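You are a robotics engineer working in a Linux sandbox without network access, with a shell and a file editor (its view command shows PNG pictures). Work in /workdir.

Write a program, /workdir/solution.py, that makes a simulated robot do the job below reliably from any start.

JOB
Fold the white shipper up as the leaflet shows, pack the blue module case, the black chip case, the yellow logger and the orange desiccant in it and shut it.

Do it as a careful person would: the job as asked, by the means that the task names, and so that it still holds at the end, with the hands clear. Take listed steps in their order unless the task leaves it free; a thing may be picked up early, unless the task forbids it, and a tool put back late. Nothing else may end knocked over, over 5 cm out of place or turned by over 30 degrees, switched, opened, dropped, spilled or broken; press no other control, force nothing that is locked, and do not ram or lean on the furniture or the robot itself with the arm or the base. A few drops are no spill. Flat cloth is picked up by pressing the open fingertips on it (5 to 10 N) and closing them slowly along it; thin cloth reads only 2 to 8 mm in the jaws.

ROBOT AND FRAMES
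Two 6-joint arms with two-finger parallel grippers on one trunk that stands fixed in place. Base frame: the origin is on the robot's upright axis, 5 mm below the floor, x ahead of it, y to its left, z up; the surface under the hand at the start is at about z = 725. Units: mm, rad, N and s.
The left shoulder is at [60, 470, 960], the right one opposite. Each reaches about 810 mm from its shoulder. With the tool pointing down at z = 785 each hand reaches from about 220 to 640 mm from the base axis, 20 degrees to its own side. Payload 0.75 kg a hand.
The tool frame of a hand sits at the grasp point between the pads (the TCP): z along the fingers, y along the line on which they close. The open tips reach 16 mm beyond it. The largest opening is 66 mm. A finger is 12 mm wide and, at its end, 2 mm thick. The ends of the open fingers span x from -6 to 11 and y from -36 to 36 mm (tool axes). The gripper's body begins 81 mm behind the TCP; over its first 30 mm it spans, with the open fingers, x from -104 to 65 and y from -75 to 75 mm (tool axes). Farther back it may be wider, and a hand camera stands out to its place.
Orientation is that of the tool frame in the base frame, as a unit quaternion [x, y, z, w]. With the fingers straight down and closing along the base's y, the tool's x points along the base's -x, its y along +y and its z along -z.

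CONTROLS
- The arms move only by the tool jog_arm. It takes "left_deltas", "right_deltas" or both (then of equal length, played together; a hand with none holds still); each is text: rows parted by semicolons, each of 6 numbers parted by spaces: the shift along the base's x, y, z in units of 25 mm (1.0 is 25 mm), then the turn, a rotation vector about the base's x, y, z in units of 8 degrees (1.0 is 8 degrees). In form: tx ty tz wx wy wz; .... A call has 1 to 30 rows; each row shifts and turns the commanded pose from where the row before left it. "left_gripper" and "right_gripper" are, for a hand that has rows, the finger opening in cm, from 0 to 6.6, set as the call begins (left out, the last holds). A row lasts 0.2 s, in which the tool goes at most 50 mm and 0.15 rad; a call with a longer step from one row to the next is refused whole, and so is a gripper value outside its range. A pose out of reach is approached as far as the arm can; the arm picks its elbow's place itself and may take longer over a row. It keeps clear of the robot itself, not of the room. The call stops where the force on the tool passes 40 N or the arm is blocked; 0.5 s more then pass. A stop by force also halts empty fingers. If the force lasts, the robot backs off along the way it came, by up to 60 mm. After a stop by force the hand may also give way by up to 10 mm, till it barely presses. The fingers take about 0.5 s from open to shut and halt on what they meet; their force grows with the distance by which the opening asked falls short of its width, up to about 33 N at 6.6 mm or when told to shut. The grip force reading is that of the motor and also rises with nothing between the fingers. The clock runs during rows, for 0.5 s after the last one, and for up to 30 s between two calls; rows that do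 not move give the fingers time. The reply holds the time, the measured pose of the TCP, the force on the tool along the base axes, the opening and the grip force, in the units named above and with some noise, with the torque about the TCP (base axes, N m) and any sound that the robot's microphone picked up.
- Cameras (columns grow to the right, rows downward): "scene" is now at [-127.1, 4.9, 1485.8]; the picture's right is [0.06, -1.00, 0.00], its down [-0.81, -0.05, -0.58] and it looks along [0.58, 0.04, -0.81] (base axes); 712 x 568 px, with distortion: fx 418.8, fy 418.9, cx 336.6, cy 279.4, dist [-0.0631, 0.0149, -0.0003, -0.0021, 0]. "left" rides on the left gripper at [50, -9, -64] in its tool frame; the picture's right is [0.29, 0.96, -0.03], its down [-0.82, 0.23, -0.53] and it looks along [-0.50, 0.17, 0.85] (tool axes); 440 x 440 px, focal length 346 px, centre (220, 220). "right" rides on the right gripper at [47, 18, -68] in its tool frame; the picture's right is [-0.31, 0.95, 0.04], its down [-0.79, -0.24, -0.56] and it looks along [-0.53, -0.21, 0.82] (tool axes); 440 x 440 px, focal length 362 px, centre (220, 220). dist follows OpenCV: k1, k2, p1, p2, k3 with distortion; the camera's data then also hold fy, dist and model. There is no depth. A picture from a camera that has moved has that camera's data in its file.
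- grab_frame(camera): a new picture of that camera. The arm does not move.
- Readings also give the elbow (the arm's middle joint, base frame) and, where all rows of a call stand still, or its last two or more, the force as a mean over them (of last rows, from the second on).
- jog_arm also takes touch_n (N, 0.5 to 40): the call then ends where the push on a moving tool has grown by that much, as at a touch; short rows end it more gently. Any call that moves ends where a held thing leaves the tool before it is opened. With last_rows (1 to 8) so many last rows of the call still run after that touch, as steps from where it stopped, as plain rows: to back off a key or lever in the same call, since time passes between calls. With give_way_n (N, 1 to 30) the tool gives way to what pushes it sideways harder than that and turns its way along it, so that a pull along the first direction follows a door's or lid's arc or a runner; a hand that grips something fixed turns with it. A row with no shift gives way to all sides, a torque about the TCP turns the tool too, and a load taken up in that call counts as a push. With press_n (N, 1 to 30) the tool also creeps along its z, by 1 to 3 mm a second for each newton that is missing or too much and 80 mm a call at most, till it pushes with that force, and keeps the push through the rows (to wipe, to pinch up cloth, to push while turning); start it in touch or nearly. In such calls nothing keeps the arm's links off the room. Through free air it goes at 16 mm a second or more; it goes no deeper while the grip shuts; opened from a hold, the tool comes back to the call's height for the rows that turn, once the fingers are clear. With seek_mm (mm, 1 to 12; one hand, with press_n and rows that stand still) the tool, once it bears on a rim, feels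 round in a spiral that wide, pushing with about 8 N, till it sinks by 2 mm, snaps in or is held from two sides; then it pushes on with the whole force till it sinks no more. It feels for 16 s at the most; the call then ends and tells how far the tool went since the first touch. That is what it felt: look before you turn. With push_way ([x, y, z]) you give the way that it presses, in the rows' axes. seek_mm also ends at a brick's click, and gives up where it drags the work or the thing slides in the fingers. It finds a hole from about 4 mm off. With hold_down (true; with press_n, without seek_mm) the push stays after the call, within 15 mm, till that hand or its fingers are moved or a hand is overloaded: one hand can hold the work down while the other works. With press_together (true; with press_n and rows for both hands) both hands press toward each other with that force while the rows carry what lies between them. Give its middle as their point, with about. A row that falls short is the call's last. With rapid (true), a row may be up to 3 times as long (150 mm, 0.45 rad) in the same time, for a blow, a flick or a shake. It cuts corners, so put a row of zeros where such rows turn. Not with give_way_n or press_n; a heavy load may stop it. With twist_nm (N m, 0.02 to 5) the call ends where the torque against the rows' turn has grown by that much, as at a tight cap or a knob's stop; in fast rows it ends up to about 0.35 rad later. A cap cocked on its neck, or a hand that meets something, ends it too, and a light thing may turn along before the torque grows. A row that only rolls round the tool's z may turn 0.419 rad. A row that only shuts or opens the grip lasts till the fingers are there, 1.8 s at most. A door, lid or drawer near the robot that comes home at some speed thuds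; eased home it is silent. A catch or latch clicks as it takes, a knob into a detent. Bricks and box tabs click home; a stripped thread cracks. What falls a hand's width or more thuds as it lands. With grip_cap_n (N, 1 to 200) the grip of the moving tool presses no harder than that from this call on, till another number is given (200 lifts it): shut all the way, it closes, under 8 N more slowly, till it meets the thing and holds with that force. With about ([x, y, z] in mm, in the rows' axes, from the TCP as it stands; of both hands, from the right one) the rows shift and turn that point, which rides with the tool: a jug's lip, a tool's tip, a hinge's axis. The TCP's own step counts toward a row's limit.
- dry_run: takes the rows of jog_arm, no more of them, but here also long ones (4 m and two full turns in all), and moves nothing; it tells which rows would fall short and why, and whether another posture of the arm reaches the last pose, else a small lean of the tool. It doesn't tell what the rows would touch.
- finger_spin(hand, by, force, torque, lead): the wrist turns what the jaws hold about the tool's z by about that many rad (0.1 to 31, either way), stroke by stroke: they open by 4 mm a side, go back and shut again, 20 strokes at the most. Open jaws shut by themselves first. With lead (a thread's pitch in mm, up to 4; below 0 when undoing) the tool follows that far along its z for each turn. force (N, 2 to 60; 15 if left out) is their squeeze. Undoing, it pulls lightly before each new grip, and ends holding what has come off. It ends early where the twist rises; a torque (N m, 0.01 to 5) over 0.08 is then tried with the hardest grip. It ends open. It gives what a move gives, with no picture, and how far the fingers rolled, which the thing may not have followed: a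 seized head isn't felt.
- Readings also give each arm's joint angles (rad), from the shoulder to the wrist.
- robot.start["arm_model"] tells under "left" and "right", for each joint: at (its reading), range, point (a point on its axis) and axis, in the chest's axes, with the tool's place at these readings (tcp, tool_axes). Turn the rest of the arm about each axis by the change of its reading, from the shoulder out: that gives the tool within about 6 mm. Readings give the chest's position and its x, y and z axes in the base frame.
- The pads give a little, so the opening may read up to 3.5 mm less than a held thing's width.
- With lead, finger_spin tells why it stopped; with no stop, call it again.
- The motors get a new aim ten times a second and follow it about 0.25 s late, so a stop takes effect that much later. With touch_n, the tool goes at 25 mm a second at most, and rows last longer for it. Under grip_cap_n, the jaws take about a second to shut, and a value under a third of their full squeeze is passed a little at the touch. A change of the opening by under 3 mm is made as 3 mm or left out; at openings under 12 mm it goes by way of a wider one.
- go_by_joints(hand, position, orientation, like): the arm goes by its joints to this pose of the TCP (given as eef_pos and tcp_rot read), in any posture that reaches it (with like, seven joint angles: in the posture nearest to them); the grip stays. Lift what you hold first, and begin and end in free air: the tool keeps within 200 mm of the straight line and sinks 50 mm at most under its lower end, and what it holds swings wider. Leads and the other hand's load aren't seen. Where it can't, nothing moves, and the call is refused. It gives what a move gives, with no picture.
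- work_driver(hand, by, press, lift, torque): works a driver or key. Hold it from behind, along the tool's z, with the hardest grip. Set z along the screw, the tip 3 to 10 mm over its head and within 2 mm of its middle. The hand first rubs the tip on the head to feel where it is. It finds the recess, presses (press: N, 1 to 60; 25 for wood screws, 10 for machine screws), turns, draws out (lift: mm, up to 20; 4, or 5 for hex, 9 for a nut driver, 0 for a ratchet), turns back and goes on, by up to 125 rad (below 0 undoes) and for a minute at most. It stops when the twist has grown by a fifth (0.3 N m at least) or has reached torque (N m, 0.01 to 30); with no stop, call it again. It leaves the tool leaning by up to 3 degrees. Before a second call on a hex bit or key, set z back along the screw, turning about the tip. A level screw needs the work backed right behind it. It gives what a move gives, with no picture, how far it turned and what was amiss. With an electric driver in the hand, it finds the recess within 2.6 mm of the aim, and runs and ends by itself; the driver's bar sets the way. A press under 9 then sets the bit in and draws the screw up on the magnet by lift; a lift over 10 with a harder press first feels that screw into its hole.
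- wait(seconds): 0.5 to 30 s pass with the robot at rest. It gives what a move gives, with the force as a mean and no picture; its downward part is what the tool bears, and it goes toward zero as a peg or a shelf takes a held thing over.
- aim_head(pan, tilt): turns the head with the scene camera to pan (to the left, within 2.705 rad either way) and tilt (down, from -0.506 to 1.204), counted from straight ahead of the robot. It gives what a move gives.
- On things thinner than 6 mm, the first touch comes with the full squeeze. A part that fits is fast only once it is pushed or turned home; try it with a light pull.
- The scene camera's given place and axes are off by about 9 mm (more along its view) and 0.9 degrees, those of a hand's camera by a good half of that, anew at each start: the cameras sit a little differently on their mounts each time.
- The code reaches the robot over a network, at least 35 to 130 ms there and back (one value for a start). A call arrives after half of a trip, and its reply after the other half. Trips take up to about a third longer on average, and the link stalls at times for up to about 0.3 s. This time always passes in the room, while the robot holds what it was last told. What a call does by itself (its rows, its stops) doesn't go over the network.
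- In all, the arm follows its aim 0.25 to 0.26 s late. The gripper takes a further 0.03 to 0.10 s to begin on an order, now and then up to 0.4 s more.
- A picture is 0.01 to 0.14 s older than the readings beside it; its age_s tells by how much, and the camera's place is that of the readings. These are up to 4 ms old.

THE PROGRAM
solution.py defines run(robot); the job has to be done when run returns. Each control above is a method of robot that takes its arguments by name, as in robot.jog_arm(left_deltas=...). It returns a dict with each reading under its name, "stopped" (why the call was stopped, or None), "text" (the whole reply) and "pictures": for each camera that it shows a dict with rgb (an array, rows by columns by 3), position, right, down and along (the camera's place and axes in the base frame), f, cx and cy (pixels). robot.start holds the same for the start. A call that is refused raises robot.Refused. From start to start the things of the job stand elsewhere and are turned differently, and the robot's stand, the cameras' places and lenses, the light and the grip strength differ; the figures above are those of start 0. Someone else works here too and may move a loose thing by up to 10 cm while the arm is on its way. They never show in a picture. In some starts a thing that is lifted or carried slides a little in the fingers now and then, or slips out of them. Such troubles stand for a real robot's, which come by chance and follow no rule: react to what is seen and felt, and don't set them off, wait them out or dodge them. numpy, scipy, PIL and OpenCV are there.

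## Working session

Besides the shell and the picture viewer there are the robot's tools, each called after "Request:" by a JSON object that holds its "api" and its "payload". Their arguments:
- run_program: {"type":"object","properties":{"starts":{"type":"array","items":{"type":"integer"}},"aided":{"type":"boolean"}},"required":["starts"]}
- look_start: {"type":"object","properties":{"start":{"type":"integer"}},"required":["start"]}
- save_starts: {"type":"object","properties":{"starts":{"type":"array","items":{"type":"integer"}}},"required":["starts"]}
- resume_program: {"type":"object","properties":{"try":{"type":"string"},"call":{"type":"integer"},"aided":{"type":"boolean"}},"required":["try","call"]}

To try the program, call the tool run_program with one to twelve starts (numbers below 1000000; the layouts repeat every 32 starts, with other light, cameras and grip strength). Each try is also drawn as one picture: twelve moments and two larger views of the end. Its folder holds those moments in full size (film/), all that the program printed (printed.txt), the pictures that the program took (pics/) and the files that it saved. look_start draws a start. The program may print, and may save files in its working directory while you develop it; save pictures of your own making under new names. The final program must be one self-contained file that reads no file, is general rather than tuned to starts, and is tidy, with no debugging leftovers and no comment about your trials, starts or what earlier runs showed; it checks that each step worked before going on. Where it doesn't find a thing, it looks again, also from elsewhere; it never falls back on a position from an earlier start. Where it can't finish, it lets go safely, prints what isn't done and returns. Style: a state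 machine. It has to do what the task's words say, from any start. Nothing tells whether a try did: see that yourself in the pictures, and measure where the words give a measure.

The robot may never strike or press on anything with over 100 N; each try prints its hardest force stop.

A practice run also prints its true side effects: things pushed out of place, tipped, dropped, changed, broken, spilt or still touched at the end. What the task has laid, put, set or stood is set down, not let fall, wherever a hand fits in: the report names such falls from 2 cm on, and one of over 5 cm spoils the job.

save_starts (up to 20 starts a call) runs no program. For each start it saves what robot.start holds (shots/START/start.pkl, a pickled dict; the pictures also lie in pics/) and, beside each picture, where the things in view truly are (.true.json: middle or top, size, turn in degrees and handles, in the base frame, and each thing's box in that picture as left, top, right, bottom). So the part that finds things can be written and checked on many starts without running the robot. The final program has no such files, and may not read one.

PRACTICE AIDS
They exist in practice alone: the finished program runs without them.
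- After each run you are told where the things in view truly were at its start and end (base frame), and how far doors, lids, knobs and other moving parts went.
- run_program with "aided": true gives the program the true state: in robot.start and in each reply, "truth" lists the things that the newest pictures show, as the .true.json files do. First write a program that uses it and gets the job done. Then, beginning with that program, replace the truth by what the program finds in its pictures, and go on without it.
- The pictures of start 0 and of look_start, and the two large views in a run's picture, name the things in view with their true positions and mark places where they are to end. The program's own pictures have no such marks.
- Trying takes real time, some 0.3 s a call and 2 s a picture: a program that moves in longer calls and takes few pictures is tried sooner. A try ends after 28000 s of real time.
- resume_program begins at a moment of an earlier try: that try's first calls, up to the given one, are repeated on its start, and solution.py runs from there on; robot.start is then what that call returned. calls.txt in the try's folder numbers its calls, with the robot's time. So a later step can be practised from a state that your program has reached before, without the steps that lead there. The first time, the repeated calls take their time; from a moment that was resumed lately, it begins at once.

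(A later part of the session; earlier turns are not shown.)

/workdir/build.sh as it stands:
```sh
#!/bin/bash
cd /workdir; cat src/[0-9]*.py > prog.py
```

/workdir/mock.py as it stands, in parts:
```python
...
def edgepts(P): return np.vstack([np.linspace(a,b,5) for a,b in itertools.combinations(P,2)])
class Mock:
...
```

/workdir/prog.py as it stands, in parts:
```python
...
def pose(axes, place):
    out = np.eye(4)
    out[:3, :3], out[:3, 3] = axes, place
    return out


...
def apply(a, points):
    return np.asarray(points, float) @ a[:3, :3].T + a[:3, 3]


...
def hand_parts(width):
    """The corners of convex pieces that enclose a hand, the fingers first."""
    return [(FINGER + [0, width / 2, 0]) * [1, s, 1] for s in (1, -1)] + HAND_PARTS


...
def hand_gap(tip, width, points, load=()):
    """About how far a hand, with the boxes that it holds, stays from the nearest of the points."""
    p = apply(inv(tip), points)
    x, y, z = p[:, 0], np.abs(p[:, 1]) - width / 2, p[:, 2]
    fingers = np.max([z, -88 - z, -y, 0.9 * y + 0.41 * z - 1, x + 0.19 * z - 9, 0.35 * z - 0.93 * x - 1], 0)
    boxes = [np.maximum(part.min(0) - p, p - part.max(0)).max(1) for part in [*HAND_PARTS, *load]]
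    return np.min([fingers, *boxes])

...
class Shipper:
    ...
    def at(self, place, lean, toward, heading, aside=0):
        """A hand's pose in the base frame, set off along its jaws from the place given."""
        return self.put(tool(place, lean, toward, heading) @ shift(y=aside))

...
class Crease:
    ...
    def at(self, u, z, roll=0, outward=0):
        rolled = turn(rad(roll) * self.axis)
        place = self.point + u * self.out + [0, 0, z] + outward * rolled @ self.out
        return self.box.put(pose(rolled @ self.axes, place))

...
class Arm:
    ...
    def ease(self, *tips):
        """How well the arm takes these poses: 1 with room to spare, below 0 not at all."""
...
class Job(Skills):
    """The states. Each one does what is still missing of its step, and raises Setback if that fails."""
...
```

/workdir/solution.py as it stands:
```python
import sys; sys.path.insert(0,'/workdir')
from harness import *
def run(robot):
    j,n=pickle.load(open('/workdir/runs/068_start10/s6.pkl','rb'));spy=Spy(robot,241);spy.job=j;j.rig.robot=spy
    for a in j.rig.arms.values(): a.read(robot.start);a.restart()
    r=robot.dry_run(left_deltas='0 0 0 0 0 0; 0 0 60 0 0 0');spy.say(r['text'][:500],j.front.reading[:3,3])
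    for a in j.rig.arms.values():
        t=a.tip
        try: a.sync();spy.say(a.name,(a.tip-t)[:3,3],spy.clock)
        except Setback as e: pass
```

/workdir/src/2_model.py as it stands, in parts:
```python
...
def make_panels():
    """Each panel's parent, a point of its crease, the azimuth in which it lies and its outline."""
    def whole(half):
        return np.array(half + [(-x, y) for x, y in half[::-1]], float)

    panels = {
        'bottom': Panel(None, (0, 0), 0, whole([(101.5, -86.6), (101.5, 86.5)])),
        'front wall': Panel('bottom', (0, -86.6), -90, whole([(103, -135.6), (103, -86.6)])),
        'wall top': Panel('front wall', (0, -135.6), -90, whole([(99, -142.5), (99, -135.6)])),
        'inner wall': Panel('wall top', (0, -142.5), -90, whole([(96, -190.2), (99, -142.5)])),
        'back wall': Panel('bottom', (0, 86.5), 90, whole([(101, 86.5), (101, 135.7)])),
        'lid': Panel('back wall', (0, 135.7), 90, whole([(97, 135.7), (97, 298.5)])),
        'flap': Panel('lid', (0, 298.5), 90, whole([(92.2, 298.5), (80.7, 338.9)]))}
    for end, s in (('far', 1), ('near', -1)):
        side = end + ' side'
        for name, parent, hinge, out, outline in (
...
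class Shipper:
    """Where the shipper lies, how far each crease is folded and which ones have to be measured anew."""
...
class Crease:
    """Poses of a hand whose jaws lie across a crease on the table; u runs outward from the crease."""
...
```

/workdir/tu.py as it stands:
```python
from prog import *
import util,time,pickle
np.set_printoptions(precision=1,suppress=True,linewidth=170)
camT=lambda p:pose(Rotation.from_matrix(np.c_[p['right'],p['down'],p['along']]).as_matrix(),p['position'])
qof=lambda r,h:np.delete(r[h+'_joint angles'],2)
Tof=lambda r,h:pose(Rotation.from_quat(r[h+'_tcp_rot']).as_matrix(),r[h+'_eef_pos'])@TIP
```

```bash
cd /workdir && cat sol.sh o.sh last.sh ed.py; cat dev*.py 2>/dev/null | head -120; ls
```

```text
#!/bin/bash
# sol.sh "first,last,src,tries,ex.fn" : write the dev solution.py
cd /workdir; ./build.sh; printf "import sys; sys.path.insert(0,'/workdir')\nimport harness,ex\nrun=harness.make($1)\n" > solution.py
#!/bin/bash
# o.sh [pattern] : out.txt of the newest run(s), compacted
cd /workdir/runs; p=${1:-$(ls | tail -1 | cut -c1-3)}
for d in $p*; do echo; echo -n "== $d"; sed -e 's/ (the readings are.*//' -e 's/^  look / L/' -e 's/ 1\.00//' -e 's/ call / /' -e 's/SETBACK \([0-9]*\) stopped[^[]*/SETBACK \1 /' -e "s/[()']//g" $d/out.txt | cut -c1-190 | awk '/^[0-9]/{printf "\n%s:",$0;next}{printf " |%s",$0}'; done; echo
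#!/bin/bash
# last.sh [cols size] : show out.txt of the newest run and montage its p*.png
rm -f /workdir/v/a.png; d=$(ls -d /workdir/runs/*/ | tail -1); cd $d; echo $d; cat out.txt; ls p[0-9]*.png >/dev/null 2>&1 && /workdir/mont.py a ${1:-4} ${2:-330} p[0-9]*.png
grep MARK out.txt | while read a n c t; do echo "$n -> call $(grep " $t s" calls.txt | tail -1)"; done
def sub(f,*pairs):
    p='/workdir/src/'+[x for x in __import__('os').listdir('/workdir/src') if x.startswith(str(f))][0] if isinstance(f,int) else f
    s=open(p).read()
    for a,b in zip(pairs[::2],pairs[1::2]):
        if isinstance(a,tuple):
            assert s.count(a[0])==1,(s.count(a[0]),a[0]);i=s.index(a[0]);k=s.index(a[1],i+1) if a[1] else len(s);s=s[:i]+b+s[k:]
        else:
            assert s.count(a)==1,(s.count(a),a);s=s.replace(a,b)
    open(p,'w').write(s)
from kin import *
import pickle
class Rig:
    def __init__(s,robot):
        s.robot=robot;s.r=robot.start;s.cmd={h:Tof(s.r,h) for h in SIGN};s.log=[]
    def go(s,step=40,**to):
        kw={k:to.pop(k) for k in list(to) if k not in SIGN}
        n=1
        for h,T in to.items():
            n=max(n,np.linalg.norm(T[:3,3]-s.cmd[h][:3,3])/step,np.linalg.norm(vr(T[:3,:3]@s.cmd[h][:3,:3].T))/.13)
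        n=int(np.ceil(n)); ts=list(np.arange(1,n+1)/n)
        ts=ts[:-1]+[1-.5/n,1-.15/n,1,1]
        P={h:[interp(s.cmd[h],T,t) for t in ts] for h,T in to.items()}
        for i in range(0,len(ts),30):
            a={}
            for h in P:
                rows=[]
                for T in P[h][i:i+30]:
                    rows.append(' '.join('%.5f'%v for v in np.r_[(T[:3,3]-s.cmd[h][:3,3])/25,np.degrees(vr(T[:3,:3]@s.cmd[h][:3,:3].T))/8]));s.cmd[h]=T
                a[h+'_deltas']='; '.join(rows)
            s.r=s.robot.jog_arm(**a,**kw)
            s.log.append(dict(kind='move',path={h:P[h][i:i+30] for h in P},r={k:v for k,v in s.r.items() if k!='truth'}))
            if s.r['stopped'] or 'short' in s.r['text']: print('STOP',s.r['stopped'],[l for l in s.r['text'].split('\n') if 'short' in l])
        return s.r
    def pic(s,c,tag=''):
        g=s.robot.grab_frame(camera=c);s.log.append(dict(kind='pic',cam=c,tag=tag,pic=g['pictures'][c],truth=g.get('truth'),r={k:v for k,v in s.r.items() if k not in('truth','pictures')}));return g
    def save(s): pickle.dump(s.log,open('log.pkl','wb'))
from kin import *
import pickle,os,cv2
np.set_printoptions(precision=1,suppress=True,linewidth=170)
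TIP=pose(np.eye(3),[0,0,16.])
SAG=np.array([0,2.5,3,0,20,0])*1e-3
PLAY=np.array([3.5,16,4,4,4,4])*1e-3
KP=np.array([100.,265,227,30,70,10.4])
OFF7={'left':D([-2.62,-0.31,-0.28,6.76,1.01,0.04]),'right':D([-0.06,-0.08,0.1,0.21,-0.91,-3.04])}
def sh(T,d): return pose(T[:3,:3],T[:3,3]+np.asarray(d,float))
def line(A,B,step=30,turn=.11):
    n=int(np.ceil(max(1,np.linalg.norm(B[:3,3]-A[:3,3])/step,np.linalg.norm(vr(B[:3,:3]@A[:3,:3].T))/turn)))
    return [interp(A,B,(i+1)/n) for i in range(n)]
def poly(A,Ts,step=30,turn=.11):
    out=[]
    for T in Ts: out+=line(A,T,step,turn);A=T
    return out
LOG=open('out.txt' if 'runs' in os.getcwd() else '/dev/stdout','w')
def say(*a): print(*a,file=LOG,flush=True)
class Hand:
    def __init__(s,h,r):
        s.h=h;s.off=OFF7[h].copy();s.cmd=Tof(r,h);s.dir=np.zeros(6);s.bias=np.zeros(6);s.read(r);s.aim=s.tip;s.push=np.zeros(3);s.next=None
    def read(s,r):
        s.q=qof(r,s.h);s.tip=fk(s.h,s.q+s.off)@TIP;s.F=np.array(r[s.h+'_ft_force']);s.w=r[s.h+'_gripper_width'];s.M=np.array(r[s.h+'_moment'])
    def joints(s,T,near=None):
        q=ik(s.h,T@inv(TIP),near)
        if q is None or (q-s.off<LO).any() or (q-s.off>HI).any(): raise ValueError(f'unreachable {s.h} {T[:3,3]} {q}')
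        return q-s.off
    def rows(s,path,fresh):
        Q=[s.q if fresh else s.joints(s.aim,s.q)]
        for T in path: Q.append(s.joints(T,Q[-1]))
        Q=np.array(Q);out=[];s.qc=[]
        for k in range(len(Q)):
            k0=max(k-1,0)
            for j in range(6):
                d=Q[k0+1:k0+4,j]-Q[k0,j];m=np.nonzero(np.abs(d)>.002)[0]
                if len(m): s.dir[j]=np.sign(d[m[0]])
            P,A,T=chain(s.h,Q[k]);F=s.push if s.next is None else s.push+(s.next-s.push)*k/(len(Q)-1)
            qc=Q[k]-SAG*grav(s.h,Q[k])+PLAY*s.dir-s.bias+np.cross(A,(T@TIP)[:3,3]-P)@F*1e-3/KP;T=fk(s.h,qc);s.qc.append(qc)
            out.append(' '.join('%.5f'%v for v in np.r_[(T[:3,3]-s.cmd[:3,3])/25,np.degrees(vr(T[:3,:3]@s.cmd[:3,:3].T))/8]));s.cmd=T
        s.aim=path[-1];s.qd=Q[-1];s.push=F;s.next=None
        return out
class Rig:
    def __init__(s,robot,state=None):
        s.robot=robot;s.r=robot.start;s.H={h:Hand(h,s.r) for h in SIGN};s.log=[];s.n=0;s.tr={};s.B=np.eye(4)
        if state: s.H,s.tr,s.B=pickle.load(open('/workdir/runs/'+state+'.pkl','rb'))
        else: s.see(robot.start)
        assert all(np.abs(H.q-qof(s.r,h)).max()<.01 for h,H in s.H.items()),'state mismatch'
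        s.L,s.R=s.H['left'],s.H['right']
    def mark(s,name):
        pickle.dump((s.H,s.tr,s.B),open(name+'.pkl','wb'));say('MARK',name,'clock',s.r['clock'])
    def took(s,r):
        s.r=r
        for H in s.H.values(): H.read(r)
        x=[l for l in r['text'].split('\n') if not l.startswith(('left_','right_','chest','head','clock')) and 'joints allow' not in l and not l.startswith('stop')]
        if r['stopped']:
            for H in s.H.values(): H.cmd=Tof(r,H.h)
        if x or r['stopped']: say('  !!',r['stopped'],x)
    def jump(s,h,T):
        H=s.H[h];q=H.joints(T);C=fk(h,q)
        s.took(s.robot.go_by_joints(hand=h,position=list(C[:3,3]),orientation=list(Rot.from_matrix(C[:3,:3]).as_quat()),like=list(np.insert(q,2,0))))
        H.cmd=C;H.aim=T;s.log.append(dict(kind='jump',h=h,qc=[q],q=H.q,r=s.r))
    def play(s,fresh=False,tag=None,**to):
        for h in SIGN:
            if h+'_push' in to: s.H[h].next=s.B[:3,:3]@np.array(to.pop(h+'_push'),float)
        kw={k:to.pop(k) for k in list(to) if k not in SIGN}
        n=max(map(len,to.values()))
        R={h:s.H[h].rows(P+[P[-1]]*(n-len(P)),fresh) for h,P in to.items()}
        for i in range(0,n+1,30):
            s.took(s.robot.jog_arm(**{h+'_deltas':'; '.join(R[h][i:i+30]) for h in R},**kw))
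            for h in R: s.log.append(dict(kind='move',h=h,qc=s.H[h].qc[i:i+30],q=s.H[h].q,tag=tag,F=s.H[h].F,M=s.H[h].M,dir=s.H[h].dir.copy(),qd=s.H[h].qd))
        if tag:
            for h in R: H=s.H[h];say(tag,h[0],'aim',app(inv(s.B),H.aim[:3,3]),'err',s.B[:3,:3].T@(H.tip[:3,3]-H.aim[:3,3]),'F',(s.B[:3,:3].T@H.F).round(),'w',H.w)
    def go(s,step=25,**to):
        for h in SIGN:
            if h in to: to[h]=poly(s.H[h].tip if to.get('fresh') else s.H[h].aim,to[h] if isinstance(to[h],list) else [to[h]],step)
        s.play(**to)
    def see(s,g):
        now={t['name'].replace('white shipper','').strip():t for t in g['truth']};s.tr.update(now)
        if '' in now:
            t=now[''];yaw=D(t['yaw'])
            s.Bt=pose(rz(yaw),np.array(t['centre'])-[0,0,1.5])
            if s.B[2,3]==0: s.B=s.Bt
        return now
    def pic(s,c,tag=''):
        g=s.robot.grab_frame(camera=c);now=s.see(g);s.n+=1;p=g['pictures'][c];a=p['rgb'][...,::-1]
        if c=='scene':
            from vis0 import proj
            u=proj(p,camT(p),app(s.B,[0,30,30])).astype(int);a=a[max(0,u[1]-130):u[1]+110,max(0,u[0]-140):u[0]+140]
        else: a=a[::-1,::-1]
        cv2.imwrite(f'p{s.n:02d}{c[0]}_{tag}.png',a)
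        ab=lambda n:''.join(w[0] for w in n.split())
        say('   pic',s.n,c[0],tag,*([now['']['centre'],now['']['yaw'],now['']['tilt']] if '' in now else []),' '.join(f"{ab(n)}={t['now']:.1f}" for n,t in sorted(now.items()) if abs(t.get('now',0))>.5))
        return p
__pycache__
build.sh
c1.py
c2.py
c3.py
c4.py
c5.py
dev0.py
dev1.py
dev2.py
dry.py
ed.py
ei.py
ev.py
ex.py
fr.py
geo.py
harness.py
hk.py
kin.py
last.sh
lf.py
lg.py
lk.py
lp.py
mock.py
mont.py
o.sh
o1.py
o2.py
pics
prog.py
runs
shots
sol.sh
sol_d.py
solution.py
src
start0
t1.py
t2.py
t3.py
t4.py
t5.py
t6.py
tu.py
util.py
v
vis0.py
```

```bash
cd /workdir && cat harness.py ex.py lg.py; ls runs | tail -12; ls runs/035*; sed -n 1,70p runs/035*/solution.py 2>/dev/null
```

```text
"""dev harness: logs estimates against the truth, pickles the state before each step"""
import prog,pickle,traceback,time,os
from prog import *
np.set_printoptions(precision=1,suppress=True,linewidth=170)
ORDER=['survey','clear','square','sides','ears','front_wall','lock','wings','back_wall','square','pack','shut']
ab=lambda n:''.join(w[0] for w in n.split())
class Spy:
    def __init__(s,robot,n):
        s.r=robot;s.start=robot.start;s.Refused=robot.Refused;s.n=n;s.tr={};s.now={};s.clock=0;s.log=[];s.job=None;s.out=open('out.txt','w');s.pics=0
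    def say(s,*a): print(*a,file=s.out,flush=True)
    def __getattr__(s,k):
        def f(**kw):
            try: r=getattr(s.r,k)(**kw)
            except s.Refused as e: s.say('  REFUSED',str(e)[:150]);raise
            s.n+=1;s.clock=r.get('clock',s.clock)
            if k=='grab_frame':
                s.now={t['name'].replace('white shipper','').strip():t for t in r.get('truth') or []};s.tr.update(s.now);s.pics+=1
            else:
                x=[l for l in r['text'].split('\n') if not l.startswith(('left_','right_','chest','head','clock','stops so')) and 'joints allow' not in l]
                if x: s.say('  !!',s.n,str(x)[:170])
                for a in s.job.rig.arms.values():
                    if a.name+'_deltas' in kw: s.log.append(dict(n=s.n,h=a.name,asked=backward(a.name,a.command@TIP),target=a.target,q=np.delete(r[a.name+'_joint angles'],2),drift=a.drift,push=a.push,F=r[a.name+'_ft_force'],w=r[a.name+'_gripper_width'],rows=kw[a.name+'_deltas'].count(';')+1,flaws=a.flaws,B=s.job.box and s.job.box.frame,where=[(f.name,f.lineno) for f in traceback.extract_stack() if f.filename.endswith('prog.py')]))
            return r
        return f
def tname(n,sense):
    n=n.replace('far','right' if sense>0 else 'left').replace('near','left' if sense>0 else 'right').replace('wing','lid wing')
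    return 'lid flap' if n=='flap' else n
def watch(spy):
    look,fi=Skills.look,prog.find_item
    def look2(j):
        loose=[n for n in NAMES if n in j.box.loose];before=pickle.loads(pickle.dumps(j.box));sc=j.rig.scene;V=[];j.rig.scene=lambda:V.append(sc()) or V[-1];share=0
        try: return look(j)
        finally:
            del j.rig.scene;b=j.box;v=V[-1];share=np.divide(*v.support(inv(v.camera)@b.frame,b.folds));t=spy.now.get('');T={n:spy.now[tname(n,b.sense)]['now'] for n in NAMES if tname(n,b.sense) in spy.now}
            if t and not hasattr(j,'bias'): j.bias=b.frame[:2,3]-t['centre'][:2]
            u=v.pixels(apply(inv(v.camera)@b.frame,[0,50,30])).astype(int);cv2.imwrite(f'p{spy.n:03d}.png',v.rgb[max(0,u[1]-110):u[1]+100,max(0,u[0]-150):u[0]+150,::-1])
            pickle.dump((v,before,T,t,getattr(j,'bias',0)),open(f'look{spy.n:03d}.pkl','wb'))
            e=b.frame[:2,3]-t['centre'][:2]-j.bias if t else np.zeros(2);show=[n for n in NAMES if n in loose or abs(T.get(n,b.folds[n])-b.folds[n])>8]
            if loose or norm(e)>2.5 or share<.85: spy.say('  look',spy.n,'%.2f'%share,*([e] if norm(e)>2 else []),*[f"{ab(n)}={b.folds[n]:.0f}"+(f"/{T[n]:.0f}" if n in T else '') for n in show])
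    def fi2(v,name,floor,mid,span,scale):
        it=fi(v,name,floor,mid,span,scale);t=spy.now.get(name)
        if scale<1:
            cv2.imwrite(f'p{spy.n:03d}h.png',v.rgb[::-1,::-1,::-1]);pickle.dump((v,name,floor,mid,span,scale,t),open(f'item{spy.n:03d}.pkl','wb'))
        if it is None or scale<1: spy.say('  item',spy.n,name[:5],*([None] if it is None else [it.place[:2].round()]+(['err',it.place[:2]-t['centre'][:2],round((it.yaw-t['yaw']+90)%180-90),it.size-t['size'][:2]] if t else [it.size])))
        return it
    Skills.look,prog.find_item=look2,fi2
def make(first=0,last=99,src=None,tries=1,then=None):
    def run(robot):
        j,n=pickle.load(open(f'/workdir/runs/{src}/s{first}.pkl','rb')) if src else (None,0)
        spy=Spy(robot,n);watch(spy)
        if j is None: j=Job(spy)
        spy.job=j;k=first;left=tries
        while k<min(last+1,len(ORDER)):
            j.rig.robot=None;pickle.dump((j,spy.n),open(f's{k}.pkl','wb'));j.rig.robot=spy;spy.say(k,ORDER[k],'call',spy.n)
            try: getattr(j,ORDER[k])();k+=1
            except Setback as e:
                spy.say('  SETBACK',spy.n,str(e)[:90],[(f.name,f.lineno) for f in traceback.extract_tb(e.__traceback__)][1:4]);left-=1
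                for c in ('scene','left','right'): cv2.imwrite(f'p{spy.n:03d}x{c[0]}.png',j.rig.picture(c)['rgb'][...,::-1])
                if left<=0: break
                try: j.rig.let_go();j.look()
                except Exception: spy.say(traceback.format_exc()[-300:]);break
            except Exception: spy.say(traceback.format_exc()[-500:]);break
        else:
            j.rig.robot=None;pickle.dump((j,spy.n),open(f's{k}.pkl','wb'));j.rig.robot=spy;spy.say(k,'END call',spy.n,'clock',spy.clock)
            try: then and then(j,spy)
            except Exception: spy.say(traceback.format_exc()[-500:])
        pickle.dump(spy.log,open('log.pkl','wb'))
    return run
from harness import *
def snap(j,spy,arm,*names):
    v=arm.view();cv2.imwrite(f'p{spy.n:03d}h.png',v.rgb[::-1,::-1,::-1]);pickle.dump((v,j.box),open(f'hand{spy.n:03d}.pkl','wb'))
    t=spy.now.get('');spy.say('   snap',spy.n,'w',arm.width,t and t['centre'][:2],[spy.now.get(tname(n,j.box.sense),{}).get('now') for n in names])
def a(j,spy):
  for tilt in (-2,-0.5):
    arm,crease=j.side_grip(['far side'],j.box.frame);inset=11.6;reach=crease.length;S=lambda:snap(j,spy,arm,'far side');inward=-j.box.way(*crease.out)
    j.hover(arm, lambda: crease.at(-inset, 75, tilt, OPEN / 2), OPEN)
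    arm.land(crease.at(-inset, 3, tilt, OPEN / 2))
    def pinch():
        arm.stay(4, push=down(20));S()
        u = crease.place(arm.tip)[0] - arm.width / 2
        arm.play([crease.at(u, CARD, tilt, width / 2) for width in np.linspace(OPEN - 2, reach - u - 2, 3)],grip=reach - u - 4.5, cap=24, push=down(20) + 4 * inward);S();spy.say(reach-u-4.5)
        u = crease.place(arm.tip)[0] - arm.width / 2;w=arm.width
        arm.play([crease.at(u, CARD, roll, w / 2) for roll in (tilt,0,2.5)],grip=w - 7, cap=7.5);S()
        arm.play([crease.at(u, CARD, roll, w / 2) for roll in (5,7.5,10)]);S()
    pinch()
    arm.stay(push=down(0),grip=66,cap=24);arm.rise(70);j.rig.rest(arm);j.look()
#!/usr/bin/env python3
"""lg.py run first last : per call, in the box frame: aim, measured tip, width, force"""
import sys,pickle,glob
sys.path.insert(0,'/workdir')
from prog import *
np.set_printoptions(precision=1,suppress=True,linewidth=190)
d=sorted(glob.glob('/workdir/runs/'+sys.argv[1]+'*'))[0];L=pickle.load(open(d+'/log.pkl','rb'))
for e in L:
    if not int(sys.argv[2])<=e['n']<=int(sys.argv[3]): continue
    f=e['flaws'];B=inv(e['B']) if e['B'] is not None else np.eye(4)
    T=lambda q:B@f.root@forward(e['h'],q+f.joints)
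    w=[x for x in e['where'] if x[0] not in('call','play','go','stay')][-1]
    print(e['n'],e['h'][0],w[0][:7],'aim',T(e['target'])[:3,3],'off',T(e['q'])[:3,3]-T(e['target'])[:3,3],'ask',(T(e['asked'])[:3,3]-T(e['target'])[:3,3]).round().astype(int),'w',e['w'],'F',(B[:3,:3]@e['F']).round().astype(int),*(['dq',((e['asked']-e['q'])*1000).round().astype(int),e['drift'].astype(int)] if len(sys.argv)>4 else []))
063_start10
064_start1
064_start10
064_start7
065_start1
065_start10
066_start1
067_start1
067_start2
068_start10
068_start4
069_start10
calls.txt
f3.pkl
film
film.png
out.txt
p01r_.png
p02r_.png
p03r_.png
p04r_.png
p05r_.png
p06r_.png
p07r_.png
p08r_.png
pics
printed.txt
solution.py
import sys; sys.path.insert(0,'/workdir')
from dev2 import *
def main(g):
    h='right'
    f=Flap(g.B,[48,-86.6],-90,-14,180)
    K=lambda z,y=-95:at(g,'left',[-46,y,z],60,100,190)
    g.go(right=f.at(-3.5,22,0),right_gripper=0,step=8,tag='w',right_push=[0,0,-15]);g.pic(h)
    g.go(left=K(58),step=2,tag='k')
    g.play(left=[K(55,-92)]*3,left_push=[0,0,-28],tag='p');g.pic(h)
    for p in (12,0,12):
        w=(10+28*np.sin(D(p-5)))/np.cos(D(p))
        g.go(right=f.at(-8.5,22-(28/np.cos(D(p))-28+10*np.tan(D(p))),p,w/2),right_push=[0,0,-18],tag='r');g.pic(h)
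    g.took(g.robot.wait(seconds=8));g.pic(h);g.mark('f3')
    for P in (33,38,43,48):
        g.play(left=[K(55,-92)]*3,left_push=[0,0,-P],tag='p');g.pic(h)
        if g.r['stopped']: break
def run(robot): guard(main,robot,'034_start7/f2')
```

```bash
cd /workdir && ./o.sh 068; ./lg.py 068_start10 228 275; grep -n "left the tool" -r runs/068_start10/*.txt | head -3 | cut -c1-400; cat runs/035_start7/out.txt | cut -c1-200; cat runs/034_start7/solution.py; cat runs/034_start7/out.txt | cut -c1-200
```

```text
== 068_start10
0 survey 0:
1 clear 58:
2 square 60: | L74 ns=18 | L86 ns=29 | L95 ns=47/48 | L104 ns=48/50
3 sides 104: | L116 fs=16 | L144 0.96 fs=88/86 ffe=-9/-10 fbe=-16/-10 ns=87/89 nfe=-22/-22 nbe=-22/-22
4 ears 144: | L158 0.93 fs=82/81 ffe=80/79 ns=83/85 nfe=78/76 | L180 0.95 fs=-2/80 fbe=90/89 ns=81/82 nbe=88/87
5 front_wall 183: | L195 0.92 wt=7/10 | L207 0.91 wt=12/14 | L236 0.89 fw=52/52 wt=28/24 iw=19/25 fs=83/82 ns=81/82
6 lock 236: |  !! 241 [stopped in row 3 left hand: the held thing left the tool; the commanded pose is now the measured one] |  SETBACK 241 [lock, 1403, go, 816, play, 813] | L252 0.86 fw=41 wt=135/23 iw=92/53 fs=87 ffe=79 ns=83 nfe=75
6 lock 252: | L254 0.84 fw=41/52 wt=135/23 iw=92/53 nfe=75/84 | L257 0.83 fw=41/52 wt=135/23 iw=92/53 nfe=75/84 |  SETBACK 269 the left hand does not reach that far [lock, 1412, go, 816, play, 813]
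== 068_start4
0 survey 0:
1 clear 57: |  item 61 black [493. 297.] err [3.9 3.6] -1 [8.6 9.3] |  SETBACK 64 the black chip case is not in the jaws [clear, 1283, transfer, 1199]
1 clear 75: |  item 78 black [493. 296.] err [4.3 4.3] 0 [9.  8.2]
2 square 89: |  !! 96 [stopped in row 2 right hand: the force on the tool passed its limit at 49 N |  SETBACK 96 [square, 1314, start_fold, 1085, pinch, 1068]
228 l travel aim [   0.  -188.3   64.9] off [ 0.9 -3.2  0.8] ask [6 1 5] w 30.0 F [-6 -2  1]
229 l land aim [   0.  -185.    11.3] off [-0.5 -0.5 -0.1] ask [6 4 5] w 30.0 F [-5 -1  3]
230 l front_w aim [  0.  -32.   56.5] off [  3.8 -10.9  32.2] ask [5 6 8] w 30.0 F [-6 -6  6]
231 l front_w aim [  0.  -32.   56.5] off [3.8 1.2 6.3] ask [5 6 8] w 29.8 F [-6 -6  9]
233 l front_w aim [   0.  -108.4   85. ] off [ 1.6 -1.2  0.6] ask [ 6  2 15] w 30.0 F [ 7  5 -3]
234 l rise aim [   0.  -108.4  135. ] off [ 2.7 -0.9 -0.6] ask [ 8  3 19] w 30.0 F [ 0 -1 -4]
235 l rest aim [ -69.3 -285.7  186.5] off [ 1.2 -2.  -1.4] ask [ 1 -1  7] w 65.9 F [ 6  2 -1]
237 l travel aim [  48.  -159.6  125. ] off [ 0.6 -0.6  1. ] ask [3 4 8] w 44.1 F [-9 -5  0]
238 l lock aim [  48.  -159.6   72. ] off [0.5 1.1 2.1] ask [1 3 3] w 44.1 F [2 1 2]
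239 l lock aim [ 48.  -84.6  66. ] off [ 2.6 -2.9  2.9] ask [3 5 8] w 43.9 F [-11  -8   4]
240 l lock aim [ 48.  -87.6  28. ] off [ 4.6  6.2 10.6] ask [ -2  -5 -12] w 44.1 F [ 4  4 22]
241 l lock aim [ 48.  -75.6  24. ] off [ 3.1 -1.4  9.9] ask [-1  0 -5] w 32.1 F [4 3 2]
245 l <lambda aim [ 51.1 -77.   33.9] off [0.9 2.5 2.6] ask [3 5 9] w 45.8 F [-4 -3  0]
246 l rise aim [ 52.  -74.5 138.8] off [ 7.3  7.2 18.4] ask [ 4  6 27] w 45.8 F [ 1  0 -5]
247 r <lambda aim [-1.2 32.8  8. ] off [ 2.6 -2.7  4. ] ask [ 5 -7 10] w 0.0 F [-3  4  0]
248 r rise aim [  1.4  30.1 145.2] off [  7.6 -10.2  20.7] ask [ 4 -7 29] w 0.0 F [ 1 -1 -5]
251 l rest aim [ -87.7 -465.7  276.5] off [2.2 1.  0.3] ask [ 0 -2  5] w 65.7 F [ 6 -2  2]
251 r rest aim [-87.1 574.3 276.5] off [ 2.  -0.4  0.2] ask [-1  1  5] w 65.5 F [ 7  1 -1]
253 r travel aim [ 0.  35.  93.8] off [-0.5 -0.5  1.6] ask [ 4 -6 11] w 0.0 F [-6  6  2]
255 r land aim [ 0.  35.   8.8] off [-1.1 -2.   1.6] ask [ 4 -7 10] w 0.0 F [-5  4  4]
256 r hold aim [ 0.  35.   8.8] off [-2.  -1.6 -1.3] ask [-11  13 -29] w 0.0 F [ 0  0 22]
258 l travel aim [  48.  -159.6  125. ] off [-1.4  2.1  0.3] ask [3 4 8] w 43.9 F [-9 -5  1]
259 l lock aim [  48.  -159.6   72. ] off [-1.8  1.7 -0.1] ask [1 3 3] w 43.9 F [0 1 2]
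260 l lock aim [ 48.  -84.6  66. ] off [ 1.4 -2.4  1.5] ask [3 5 9] w 43.7 F [-12  -9   2]
261 l lock aim [ 48.  -87.6  28. ] off [ -5.1   0.9 -11. ] ask [ -2  -5 -12] w 44.1 F [5 5 4]
262 l lock aim [ 48.  -75.6  24. ] off [-6.4 -1.2 -9.6] ask [-1  0 -5] w 25.6 F [-13  -8   6]
263 l lock aim [ 48.  -80.6  22. ] off [-4.9 -1.  -9.3] ask [ 6  2 14] w 13.7 F [10  7 -8]
264 r rise aim [-0.1 34.8  8.8] off [-0.1 -1.7 -0.3] ask [ 4 -7 10] w 0.0 F [-3  3  6]
265 r rise aim [-0.1 34.8 88.8] off [-1.3  0.  -1.2] ask [ 2 -5 23] w 0.0 F [ 8 -6 -5]
266 r lock aim [-46. -95.  66.] off [-3.2 -2.   2.1] ask [ 1 -7 13] w 0.0 F [-3  6  5]
267 l lock aim [ 48.  -83.1  22. ] off [-3.1 -0.9 -8. ] ask [ 3 -3  2] w 8.0 F [8 7 1]
268 r lock aim [-46. -95.  58.] off [-4.  -2.1  1.2] ask [ 1 -7 13] w 0.0 F [-3  5  4]
269 r lock aim [-46. -92.  55.] off [ 0.  -0.2 -2. ] ask [-11  32 -69] w 0.0 F [  5 -12  31]
runs/068_start10/out.txt:19:  !! 241 ['stopped in row 3 (left hand): the held thing left the tool; the commanded pose is now the measured one']
runs/068_start10/out.txt:20:  SETBACK 241 stopped in row 3 (left hand): the held thing left the tool; the commanded pose is now the  [('lock', 1403), ('go', 816), ('play', 813)]
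w r aim [ 48.  -83.1  22. ] err [ 6.1  3.4 13.8] F [-3. -3. 20.] w 10.4
   pic 1 r  [416.0, -58.0, 717.0] -1.0 0 fw=90.5 iw=125.1 lbe=74.4 lfe=89.9 ls=87.2 rfe=89.9 rs=87.2 wt=43.6
k l aim [-46. -95.  58.] err [-3.4 -1.1 -0.6] F [-3.  6.  6.] w 0.0
p l aim [-46. -92.  55.] err [-3.8 -3.4  1.4] F [  3. -10.  28.] w 0.0
   pic 2 r  [416.0, -58.0, 717.0] -1.0 0 fw=90.6 iw=120.5 lbe=74.4 lfe=90.0 ls=87.8 rfe=90.0 rs=87.8 wt=58.8
r r aim [ 48.  -84.8  20.7] err [ 6.6  3.8 12.4] F [-10. -10.  33.] w 9.9
   pic 3 r  [416.0, -58.0, 717.0] -1.0 0 fw=90.6 iw=105.4 lbe=74.4 lfe=90.0 ls=88.5 rfe=90.0 rs=88.5 wt=74.8
r r aim [ 48.  -81.9  22. ] err [6.  1.2 9.2] F [ 4.  3. 20.] w 8.4
   pic 4 r  [416.0, -58.0, 717.0] -1.0 0 fw=90.5 iw=103.8 lbe=74.4 lfe=90.0 ls=88.7 rfe=90.0 rs=88.7 wt=76.5
  !! None ['heard: click, click']
r r aim [ 48.  -84.8  20.7] err [ 6.1  3.7 10.3] F [-9. -9. 29.] w 10.2
   pic 5 r  [416.0, -58.0, 717.0] -1.0 0 fw=90.6 iw=97.8 lbe=74.4 lfe=90.0 ls=88.9 rfe=90.0 rs=88.9 wt=82.8
   pic 6 r  [416.0, -58.0, 717.0] -1.0 0 fw=90.5 iw=97.5 lbe=74.4 lfe=90.0 ls=89.0 rfe=90.0 rs=89.0 wt=83.0
MARK f3 clock 322.3
p l aim [-46. -92.  55.] err [-2.3 -0.9 -0.7] F [ 4. -9. 35.] w 0.0
   pic 7 r  [416.0, -58.0, 717.0] -1.0 0 fw=90.5 iw=97.4 lbe=74.4 lfe=90.0 ls=89.0 rfe=90.0 rs=89.0 wt=83.1
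  !! stopped in row 4 (left hand): the force on the tool passed its limit at 49 N (the readings are from after the stop); the commanded pose is now the measured one []
p l aim [-46. -92.  55.] err [-2.2 -3.   3.6] F [ 1. -3.  0.] w 0.0
   pic 8 r  [417.0, -57.0, 717.0] -1.0 0 fw=90.5 iw=97.4 lbe=74.4 lfe=90.0 ls=89.0 rfe=90.0 rs=89.0 wt=83.1
import sys; sys.path.insert(0,'/workdir')
from dev2 import *
def main(g):
    h='right'
    f=Flap(g.B,[48,-86.6],-90,-14,180)
    W=44
    I=lambda u,z:f.at(u,z,0,W/2+1)
    g.go(right=[f.at(20,125,-10),I(42,125),I(42,72)],right_gripper=W/10)
    g.go(right=[I(30,70),I(10,76),I(-8,74),I(-25,66)],step=5,tag='a')
    g.go(right=[I(-29,52),I(-28,40),I(-22,28)],step=3,right_push=[0,0,-12],tag='d');g.pic(h)
    g.go(right=f.at(-11,24,0),right_gripper=2.5,step=8,tag='w',right_push=[0,0,-10]);g.pic(h)
    g.go(right=f.at(-6,22,0),right_gripper=1.2,step=8,tag='w',right_push=[0,0,-6]);g.pic(h)
    free(g,'left')
    K=lambda z:at(g,'left',[-46,-95,z],60,100,190)
    g.go(left=[at(g,'left',[-50,-10,110],60,100,190),K(80),K(66)],tag='k');g.pic(h);g.mark('f2')
    g.go(left=K(58),step=2,tag='k')
    for P in (12,24):
        g.play(left=[K(55)]*3,left_push=[0,0,-P],tag='p');g.pic(h)
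    g.go(right=f.at(-3.5,22,0),right_gripper=0,step=8,tag='w');g.pic(h)
    for p in (6,12,18):
        w=(10+28*np.sin(D(p-5)))/np.cos(D(p))
        g.go(right=f.at(-8.5,22-(28/np.cos(D(p))-28+10*np.tan(D(p))),p,w/2),right_push=[0,0,-15],tag='r');g.pic(h)
    g.took(g.robot.wait(seconds=8));g.pic(h);g.mark('f3')
def run(robot): guard(main,robot,'029_start7/f1')
a r aim [ 48.  -84.6  66. ] err [ 0.1 -1.4 -0.6] F [-11.  -9.   3.] w 43.7
d r aim [ 48.  -87.6  28. ] err [ 5.3  8.6 16.5] F [-2. -1. 31.] w 43.5
   pic 1 r  [414.0, -60.0, 717.0] -1.0 0 fw=90.9 iw=91.2 lbe=74.4 lfe=94.1 ls=83.3 rfe=92.6 rs=82.0 wt=26.5
w r aim [ 48.  -75.6  24. ] err [ 5.1  1.8 14.8] F [-12. -12.  28.] w 26.5
   pic 2 r  [414.0, -60.0, 717.0] -1.0 0 fw=90.7 iw=101.5 lbe=74.4 lfe=92.0 ls=83.9 rfe=91.9 rs=83.5 wt=29.4
w r aim [ 48.  -80.6  22. ] err [ 4.7  4.  15. ] F [ 1.  0. 16.] w 21.6
   pic 3 r  [414.0, -60.0, 717.0] -1.0 0 fw=90.6 iw=108.5 lbe=74.4 lfe=91.4 ls=84.6 rfe=91.4 rs=84.5 wt=30.8
k l aim [-46. -95.  66.] err [-4.6 -1.1 -0.8] F [-3.  6.  4.] w 0.0
   pic 4 r  [416.0, -58.0, 717.0] -1.0 0 fw=90.5 iw=123.3 lbe=74.4 lfe=90.0 ls=87.1 rfe=90.0 rs=87.0 wt=36.3
MARK f2 clock 304.9
k l aim [-46. -95.  58.] err [-3.2 -1.5  0.8] F [-4.  7.  5.] w 0.0
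p l aim [-46. -95.  55.] err [-1.9 -2.4  4.2] F [-3.  7. 19.] w 0.0
   pic 5 r  [416.0, -58.0, 718.0] -1.0 1 bw=-0.9 fw=90.3 iw=123.3 lbe=74.4 lfe=89.8 ls=87.1 rfe=89.8 rs=87.1 wt=36.6
p l aim [-46. -95.  55.] err [-2.1 -2.2  3.7] F [-1.  4. 30.] w 0.0
   pic 6 r  [416.0, -59.0, 717.0] -1.0 0 bw=-0.6 fw=90.2 iw=122.2 lbe=74.4 lfe=89.7 ls=87.2 rfe=89.7 rs=87.2 wt=39.5
w r aim [ 48.  -83.1  22. ] err [ 6.8  1.8 12.8] F [ 3.  1. 11.] w 9.2
   pic 7 r  [416.0, -59.0, 718.0] -1.0 1 bw=-1.4 fw=90.5 iw=123.5 lbe=74.4 lfe=89.9 ls=87.5 rfe=89.9 rs=87.5 wt=49.9
r r aim [ 48.  -83.3  21.3] err [ 7.1  0.6 12.6] F [-10. -10.  30.] w 8.7
   pic 8 r  [416.0, -59.0, 718.0] -1.0 1 bw=-0.7 fw=90.5 iw=120.5 lbe=74.4 lfe=90.0 ls=87.8 rfe=90.0 rs=87.8 wt=58.8
r r aim [ 48.  -84.8  20.7] err [ 7.7  1.5 13. ] F [-10. -10.  30.] w 9.9
   pic 9 r  [416.0, -59.0, 717.0] -1.0 0 fw=90.3 iw=113.1 lbe=74.4 lfe=89.8 ls=88.2 rfe=89.8 rs=88.2 wt=66.8
e or (q-s.off<LO).any() or (q-s.off>HI).any(): raise ValueError(f'unreachable {s.h} {T[:3,3]} {q}')
                                                              ^^^^^^^^^^^^^^^^^^^^^^^^^^^^^^^^^^^^^^^^^^^^^^^^^^^^
ValueError: unreachable right [ 460.5 -147.1  735.5] [ 0.7  1.2  0.5 -0.1  1.7  0.8]
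```

```bash
cd /workdir && cat mock.py | head -60; cat hk.py | head -30
```

```text
"""offline kinematic check: mock.py first last [starts...]"""
from tu import *
import prog,sys,traceback,harness
from multiprocessing import Pool
class Refused(Exception): pass
def edgepts(P): return np.vstack([np.linspace(a,b,5) for a,b in itertools.combinations(P,2)])
class Mock:
    Refused=Refused
    def __init__(s,i): s.start=util.start(i);s.T={h:Tof(s.start,h)@inv(TIP) for h in SIDE};s.w=dict.fromkeys(SIDE,66);s.worst={};s.rows=0;s.held=0
    def note(s,k,v):
        if v<s.worst.get(k,(1e9,))[0]: s.worst[k]=(round(v,2 if abs(v)<1 else None),[f.lineno for f in traceback.extract_stack() if f.filename.endswith('prog.py')][:2])
    def reply(s):
        r=dict(text='',stopped=None)
        for h,a in s.job.rig.arms.items(): r.update({h+'_joint angles':np.insert(a.target,2,0),h+'_gripper_width':s.w[h],h+'_eef_pos':s.T[h][:3,3],h+'_tcp_rot':Rotation.from_matrix(s.T[h][:3,:3]).as_quat()})
        return r
    def wait(s,seconds): s.rows+=seconds*5;return s.reply()
    def jog_arm(s,**k):
        for h in SIDE:
            if h+'_gripper' in k: s.w[h]=max(k[h+'_gripper']*10+(6 if k.get('grip_cap_n')==24 else 0),s.held if k.get('grip_cap_n')==12 else 0)
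            if h+'_deltas' in k:
                R=np.array([r.split() for r in k[h+'_deltas'].split(';')],float);s.note('row',min(1-norm(R[:,:3],axis=1).max()/2,1-rad(norm(R[:,3:],axis=1).max()*8)/.15))
        s.rows+=len(R)+3;return s.reply()
def one(i):
    m=Mock(i%32);j=m.job=Job(m);t=util.truth(i%32);w=t['white shipper'];rng=np.random.default_rng(i);z=w['centre'][2]-1.5;out=[]
    B=pose(rz(rad(w['yaw'])),[*w['centre'][:2],z]);B=B@np.diag([np.sign(B[0,0]),1,1,1])
    I={n:Item(n,np.r_[t[n]['centre'][:2],z],t[n]['yaw'],np.array(t[n]['size'][:2])) for n in ITEMS}
    fl={h:Flaws(joints=rad(rng.normal(0,[1,.4,.3,3,1.2,1.8]))) for h in SIDE}
    m.aim_head=lambda **k:m.reply();j.rig.scene=lambda:None;prog.find_blank=lambda v:B;prog.find_camera=lambda *a:0;prog.find_fingers=lambda *a:0;prog.calibrate=lambda *a:(fl,np.eye(4),B,25);j.rig.clicks=2
    for a in j.rig.arms.values(): a.view=lambda **k:None
    def fi(v,n,*a): m.held=I[n].size[1];return I[n]
    prog.find_item=fi;prog.is_bare=lambda v,p,h:all(np.abs(item_cloud(it)-p)[:,:2].max(1).min()>h+8 for it in I.values())
    def look(): j.box.loose={};j.rig.obstacles=j.box.cloud();m.held=0
    j.look=look;tr=j.transfer;play=j.rig.play
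    def transfer(n,g,*a):
        r=tr(n,g,*a);T=r.aim;I[n]=I[n]._replace(place=g[0][:3,3],yaw=deg(np.arctan2(T[1,0],T[0,0])));m.held=0
        if len(g)>1: out.append(n[:3])
        return r
    j.transfer=transfer
    def play2(*moves,cap=None):
        A=j.rig.arms;P={h:[a.aim] for h,a in A.items()};P.update({v.arm.name:v.path for v in moves});play(*moves,cap=cap)
        for k in range(0,max(map(len,P.values())),2):
            T={h:p[min(k,len(p)-1)] for h,p in P.items()}
            if norm(T['left'][:3,3]-T['right'][:3,3])<350: m.note('arms',hand_gap(T['left'],m.w['left'],apply(T['right'],np.vstack([edgepts(p) for p in hand_parts(m.w['right'])]))))
            for v in moves:
                h=v.arm.name;q=v.arm.joints(T[h]);H=np.vstack([apply(x,np.vstack(HAND_PARTS)) for x in (T[h],forward(h,q))])
                m.note('body',np.maximum(H[:,0]-197,H[:,2]-870).min());m.note('q5',q[4]);m.note('q3',q[2]);m.note('lim',min(*(HIGH-q),*(q-LOW)))
    j.rig.play=play2
    try:
        for n in harness.ORDER[:int(sys.argv[1])+1]: getattr(j,n)();out+=["%d,%d"%tuple(j.place[:2,3])]*(n=="survey")
    except Setback as e: out.append(('SETBACK',n,str(e),[f.lineno for f in traceback.extract_tb(e.__traceback__) if f.filename.endswith('prog.py')][:4]))
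    except Exception: out.append(traceback.format_exc()[-400:])
    lim=dict(row=.03,arms=5,body=-2,q5=.12,q3=.5,lim=0)
    return ' '.join(map(str,[i,*out,*[f'{k}:{v[0]}@{v[1]}'.replace(' ','') for k,v in m.worst.items() if v[0]<lim[k]]]))
if __name__=='__main__':
    with Pool(2) as p:
        for o in p.imap(one,list(map(int,sys.argv[2:])) or range(32)): print(o,flush=True)
import sys,pickle,glob
from prog import *
np.set_printoptions(precision=1,suppress=True,linewidth=190)
ims=[]
for f in sorted(glob.glob('runs/'+sys.argv[1]+'*/hand*.pkl')):
    v,box=pickle.load(open(f,'rb'));seen=inv(v.camera)@box.frame;e=v.edges(seen,box.folds);im=v.rgb[...,::-1].copy()
    for p in v.pixels(apply(seen,e.place)): cv2.circle(im,tuple(p.clip(-999,999).astype(int)),1,(0,0,255),-1)
    c,_=cv2.findContours(v.free.astype(np.uint8),cv2.RETR_LIST,cv2.CHAIN_APPROX_NONE);cv2.drawContours(im,c,-1,(0,255,0));ims.append(im[::-1,::-1])
cv2.imwrite('v/a.png',np.hstack(ims[:3]))
```

```bash
cd /workdir && export OMP_NUM_THREADS=1 OPENBLAS_NUM_THREADS=1 && cat > t7.py <<'E'
from mock import *
m=Mock(7);j=Job(m);K,F=j.rig.arms['left'],j.rig.arms['right']
def gap(a,b,wa,wb): return hand_gap(a,wa,apply(b,np.vstack([edgepts(p) for p in hand_parts(wb)])))
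res=[]
for X in (410,425,440):
  box=Shipper(pose(np.eye(3),[X,-57,716]))
  for fx,kx in ((48,-46),(36,-58),(24,-70),(-48,46),(-58,36)):
    for lam in (-14,-7,0,7,14,21):
      for kt in (70,80,90,100,110,120):
        c=Crease(box,'front wall',fx,lam,180);P=[c.at(-8.5,20,r,6) for r in (0,14)]+[c.at(50,125,0,23),c.at(-29,52,0,23)]
        k=box.at([kx,-95,58],60,kt,90+kt)
        res.append((X,fx,lam,kt,F.ease(*P),K.ease(k,box.at([kx,-10,110],60,kt,90+kt)),min(gap(p,k,10,0) for p in P[:2])))
R=np.array(res).reshape(3,-1,7)
s=np.minimum(R[:,:,4].min(0),R[:,:,5].min(0))
for i in np.argsort(-np.minimum(s,R[0,:,6]/20))[:14]: print(R[0,i,1:4],R[:,i,4].round(2),R[:,i,5].round(2),R[0,i,6].round())
for i in range(len(s)):
  if tuple(R[0,i,1:4]) in ((48,-14,100),(36,-14,100),(36,-7,100)): print(R[0,i,1:4],R[:,i,4].round(2),R[:,i,5].round(2),R[0,i,6].round())
E
python3 t7.py
```

```text
[ 48.  -7. 100.] [1.  0.8 0.2] [0.7 0.7 0.8] 4.0
[ 36.  -7. 100.] [1.  1.  0.7] [0.7 0.7 0.7] 4.0
[ 24.  -7. 100.] [1. 1. 1.] [0.7 0.7 0.7] 4.0
[ 24.   0. 110.] [1. 1. 1.] [0.3 0.2 0.2] 11.0
[ 24.   7. 110.] [1. 1. 1.] [0.3 0.2 0.2] 4.0
[ 24.  -7. 110.] [1. 1. 1.] [0.3 0.2 0.2] 23.0
[ 36.  -7. 110.] [1.  1.  0.7] [0.2 0.2 0.2] 23.0
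[ 36.   7. 110.] [1. 1. 1.] [0.2 0.2 0.2] 4.0
[ 36.   0. 110.] [1. 1. 1.] [0.2 0.2 0.2] 11.0
[ 48.  -7. 110.] [1.  0.8 0.2] [0.2 0.2 0.1] 23.0
[ 48.   7. 110.] [1. 1. 1.] [0.2 0.2 0.1] 4.0
[ 48.   0. 110.] [1. 1. 1.] [0.2 0.2 0.1] 11.0
[ 24. -14. 100.] [1.  0.8 0.1] [0.7 0.7 0.7] 16.0
[ 24. -14. 110.] [1.  0.8 0.1] [0.3 0.2 0.2] 28.0
[ 48. -14. 100.] [ 0.4 -0.5 -9. ] [0.7 0.7 0.8] 16.0
[ 36. -14. 100.] [ 0.9  0.2 -0.8] [0.7 0.7 0.7] 16.0
[ 36.  -7. 100.] [1.  1.  0.7] [0.7 0.7 0.7] 4.0
```

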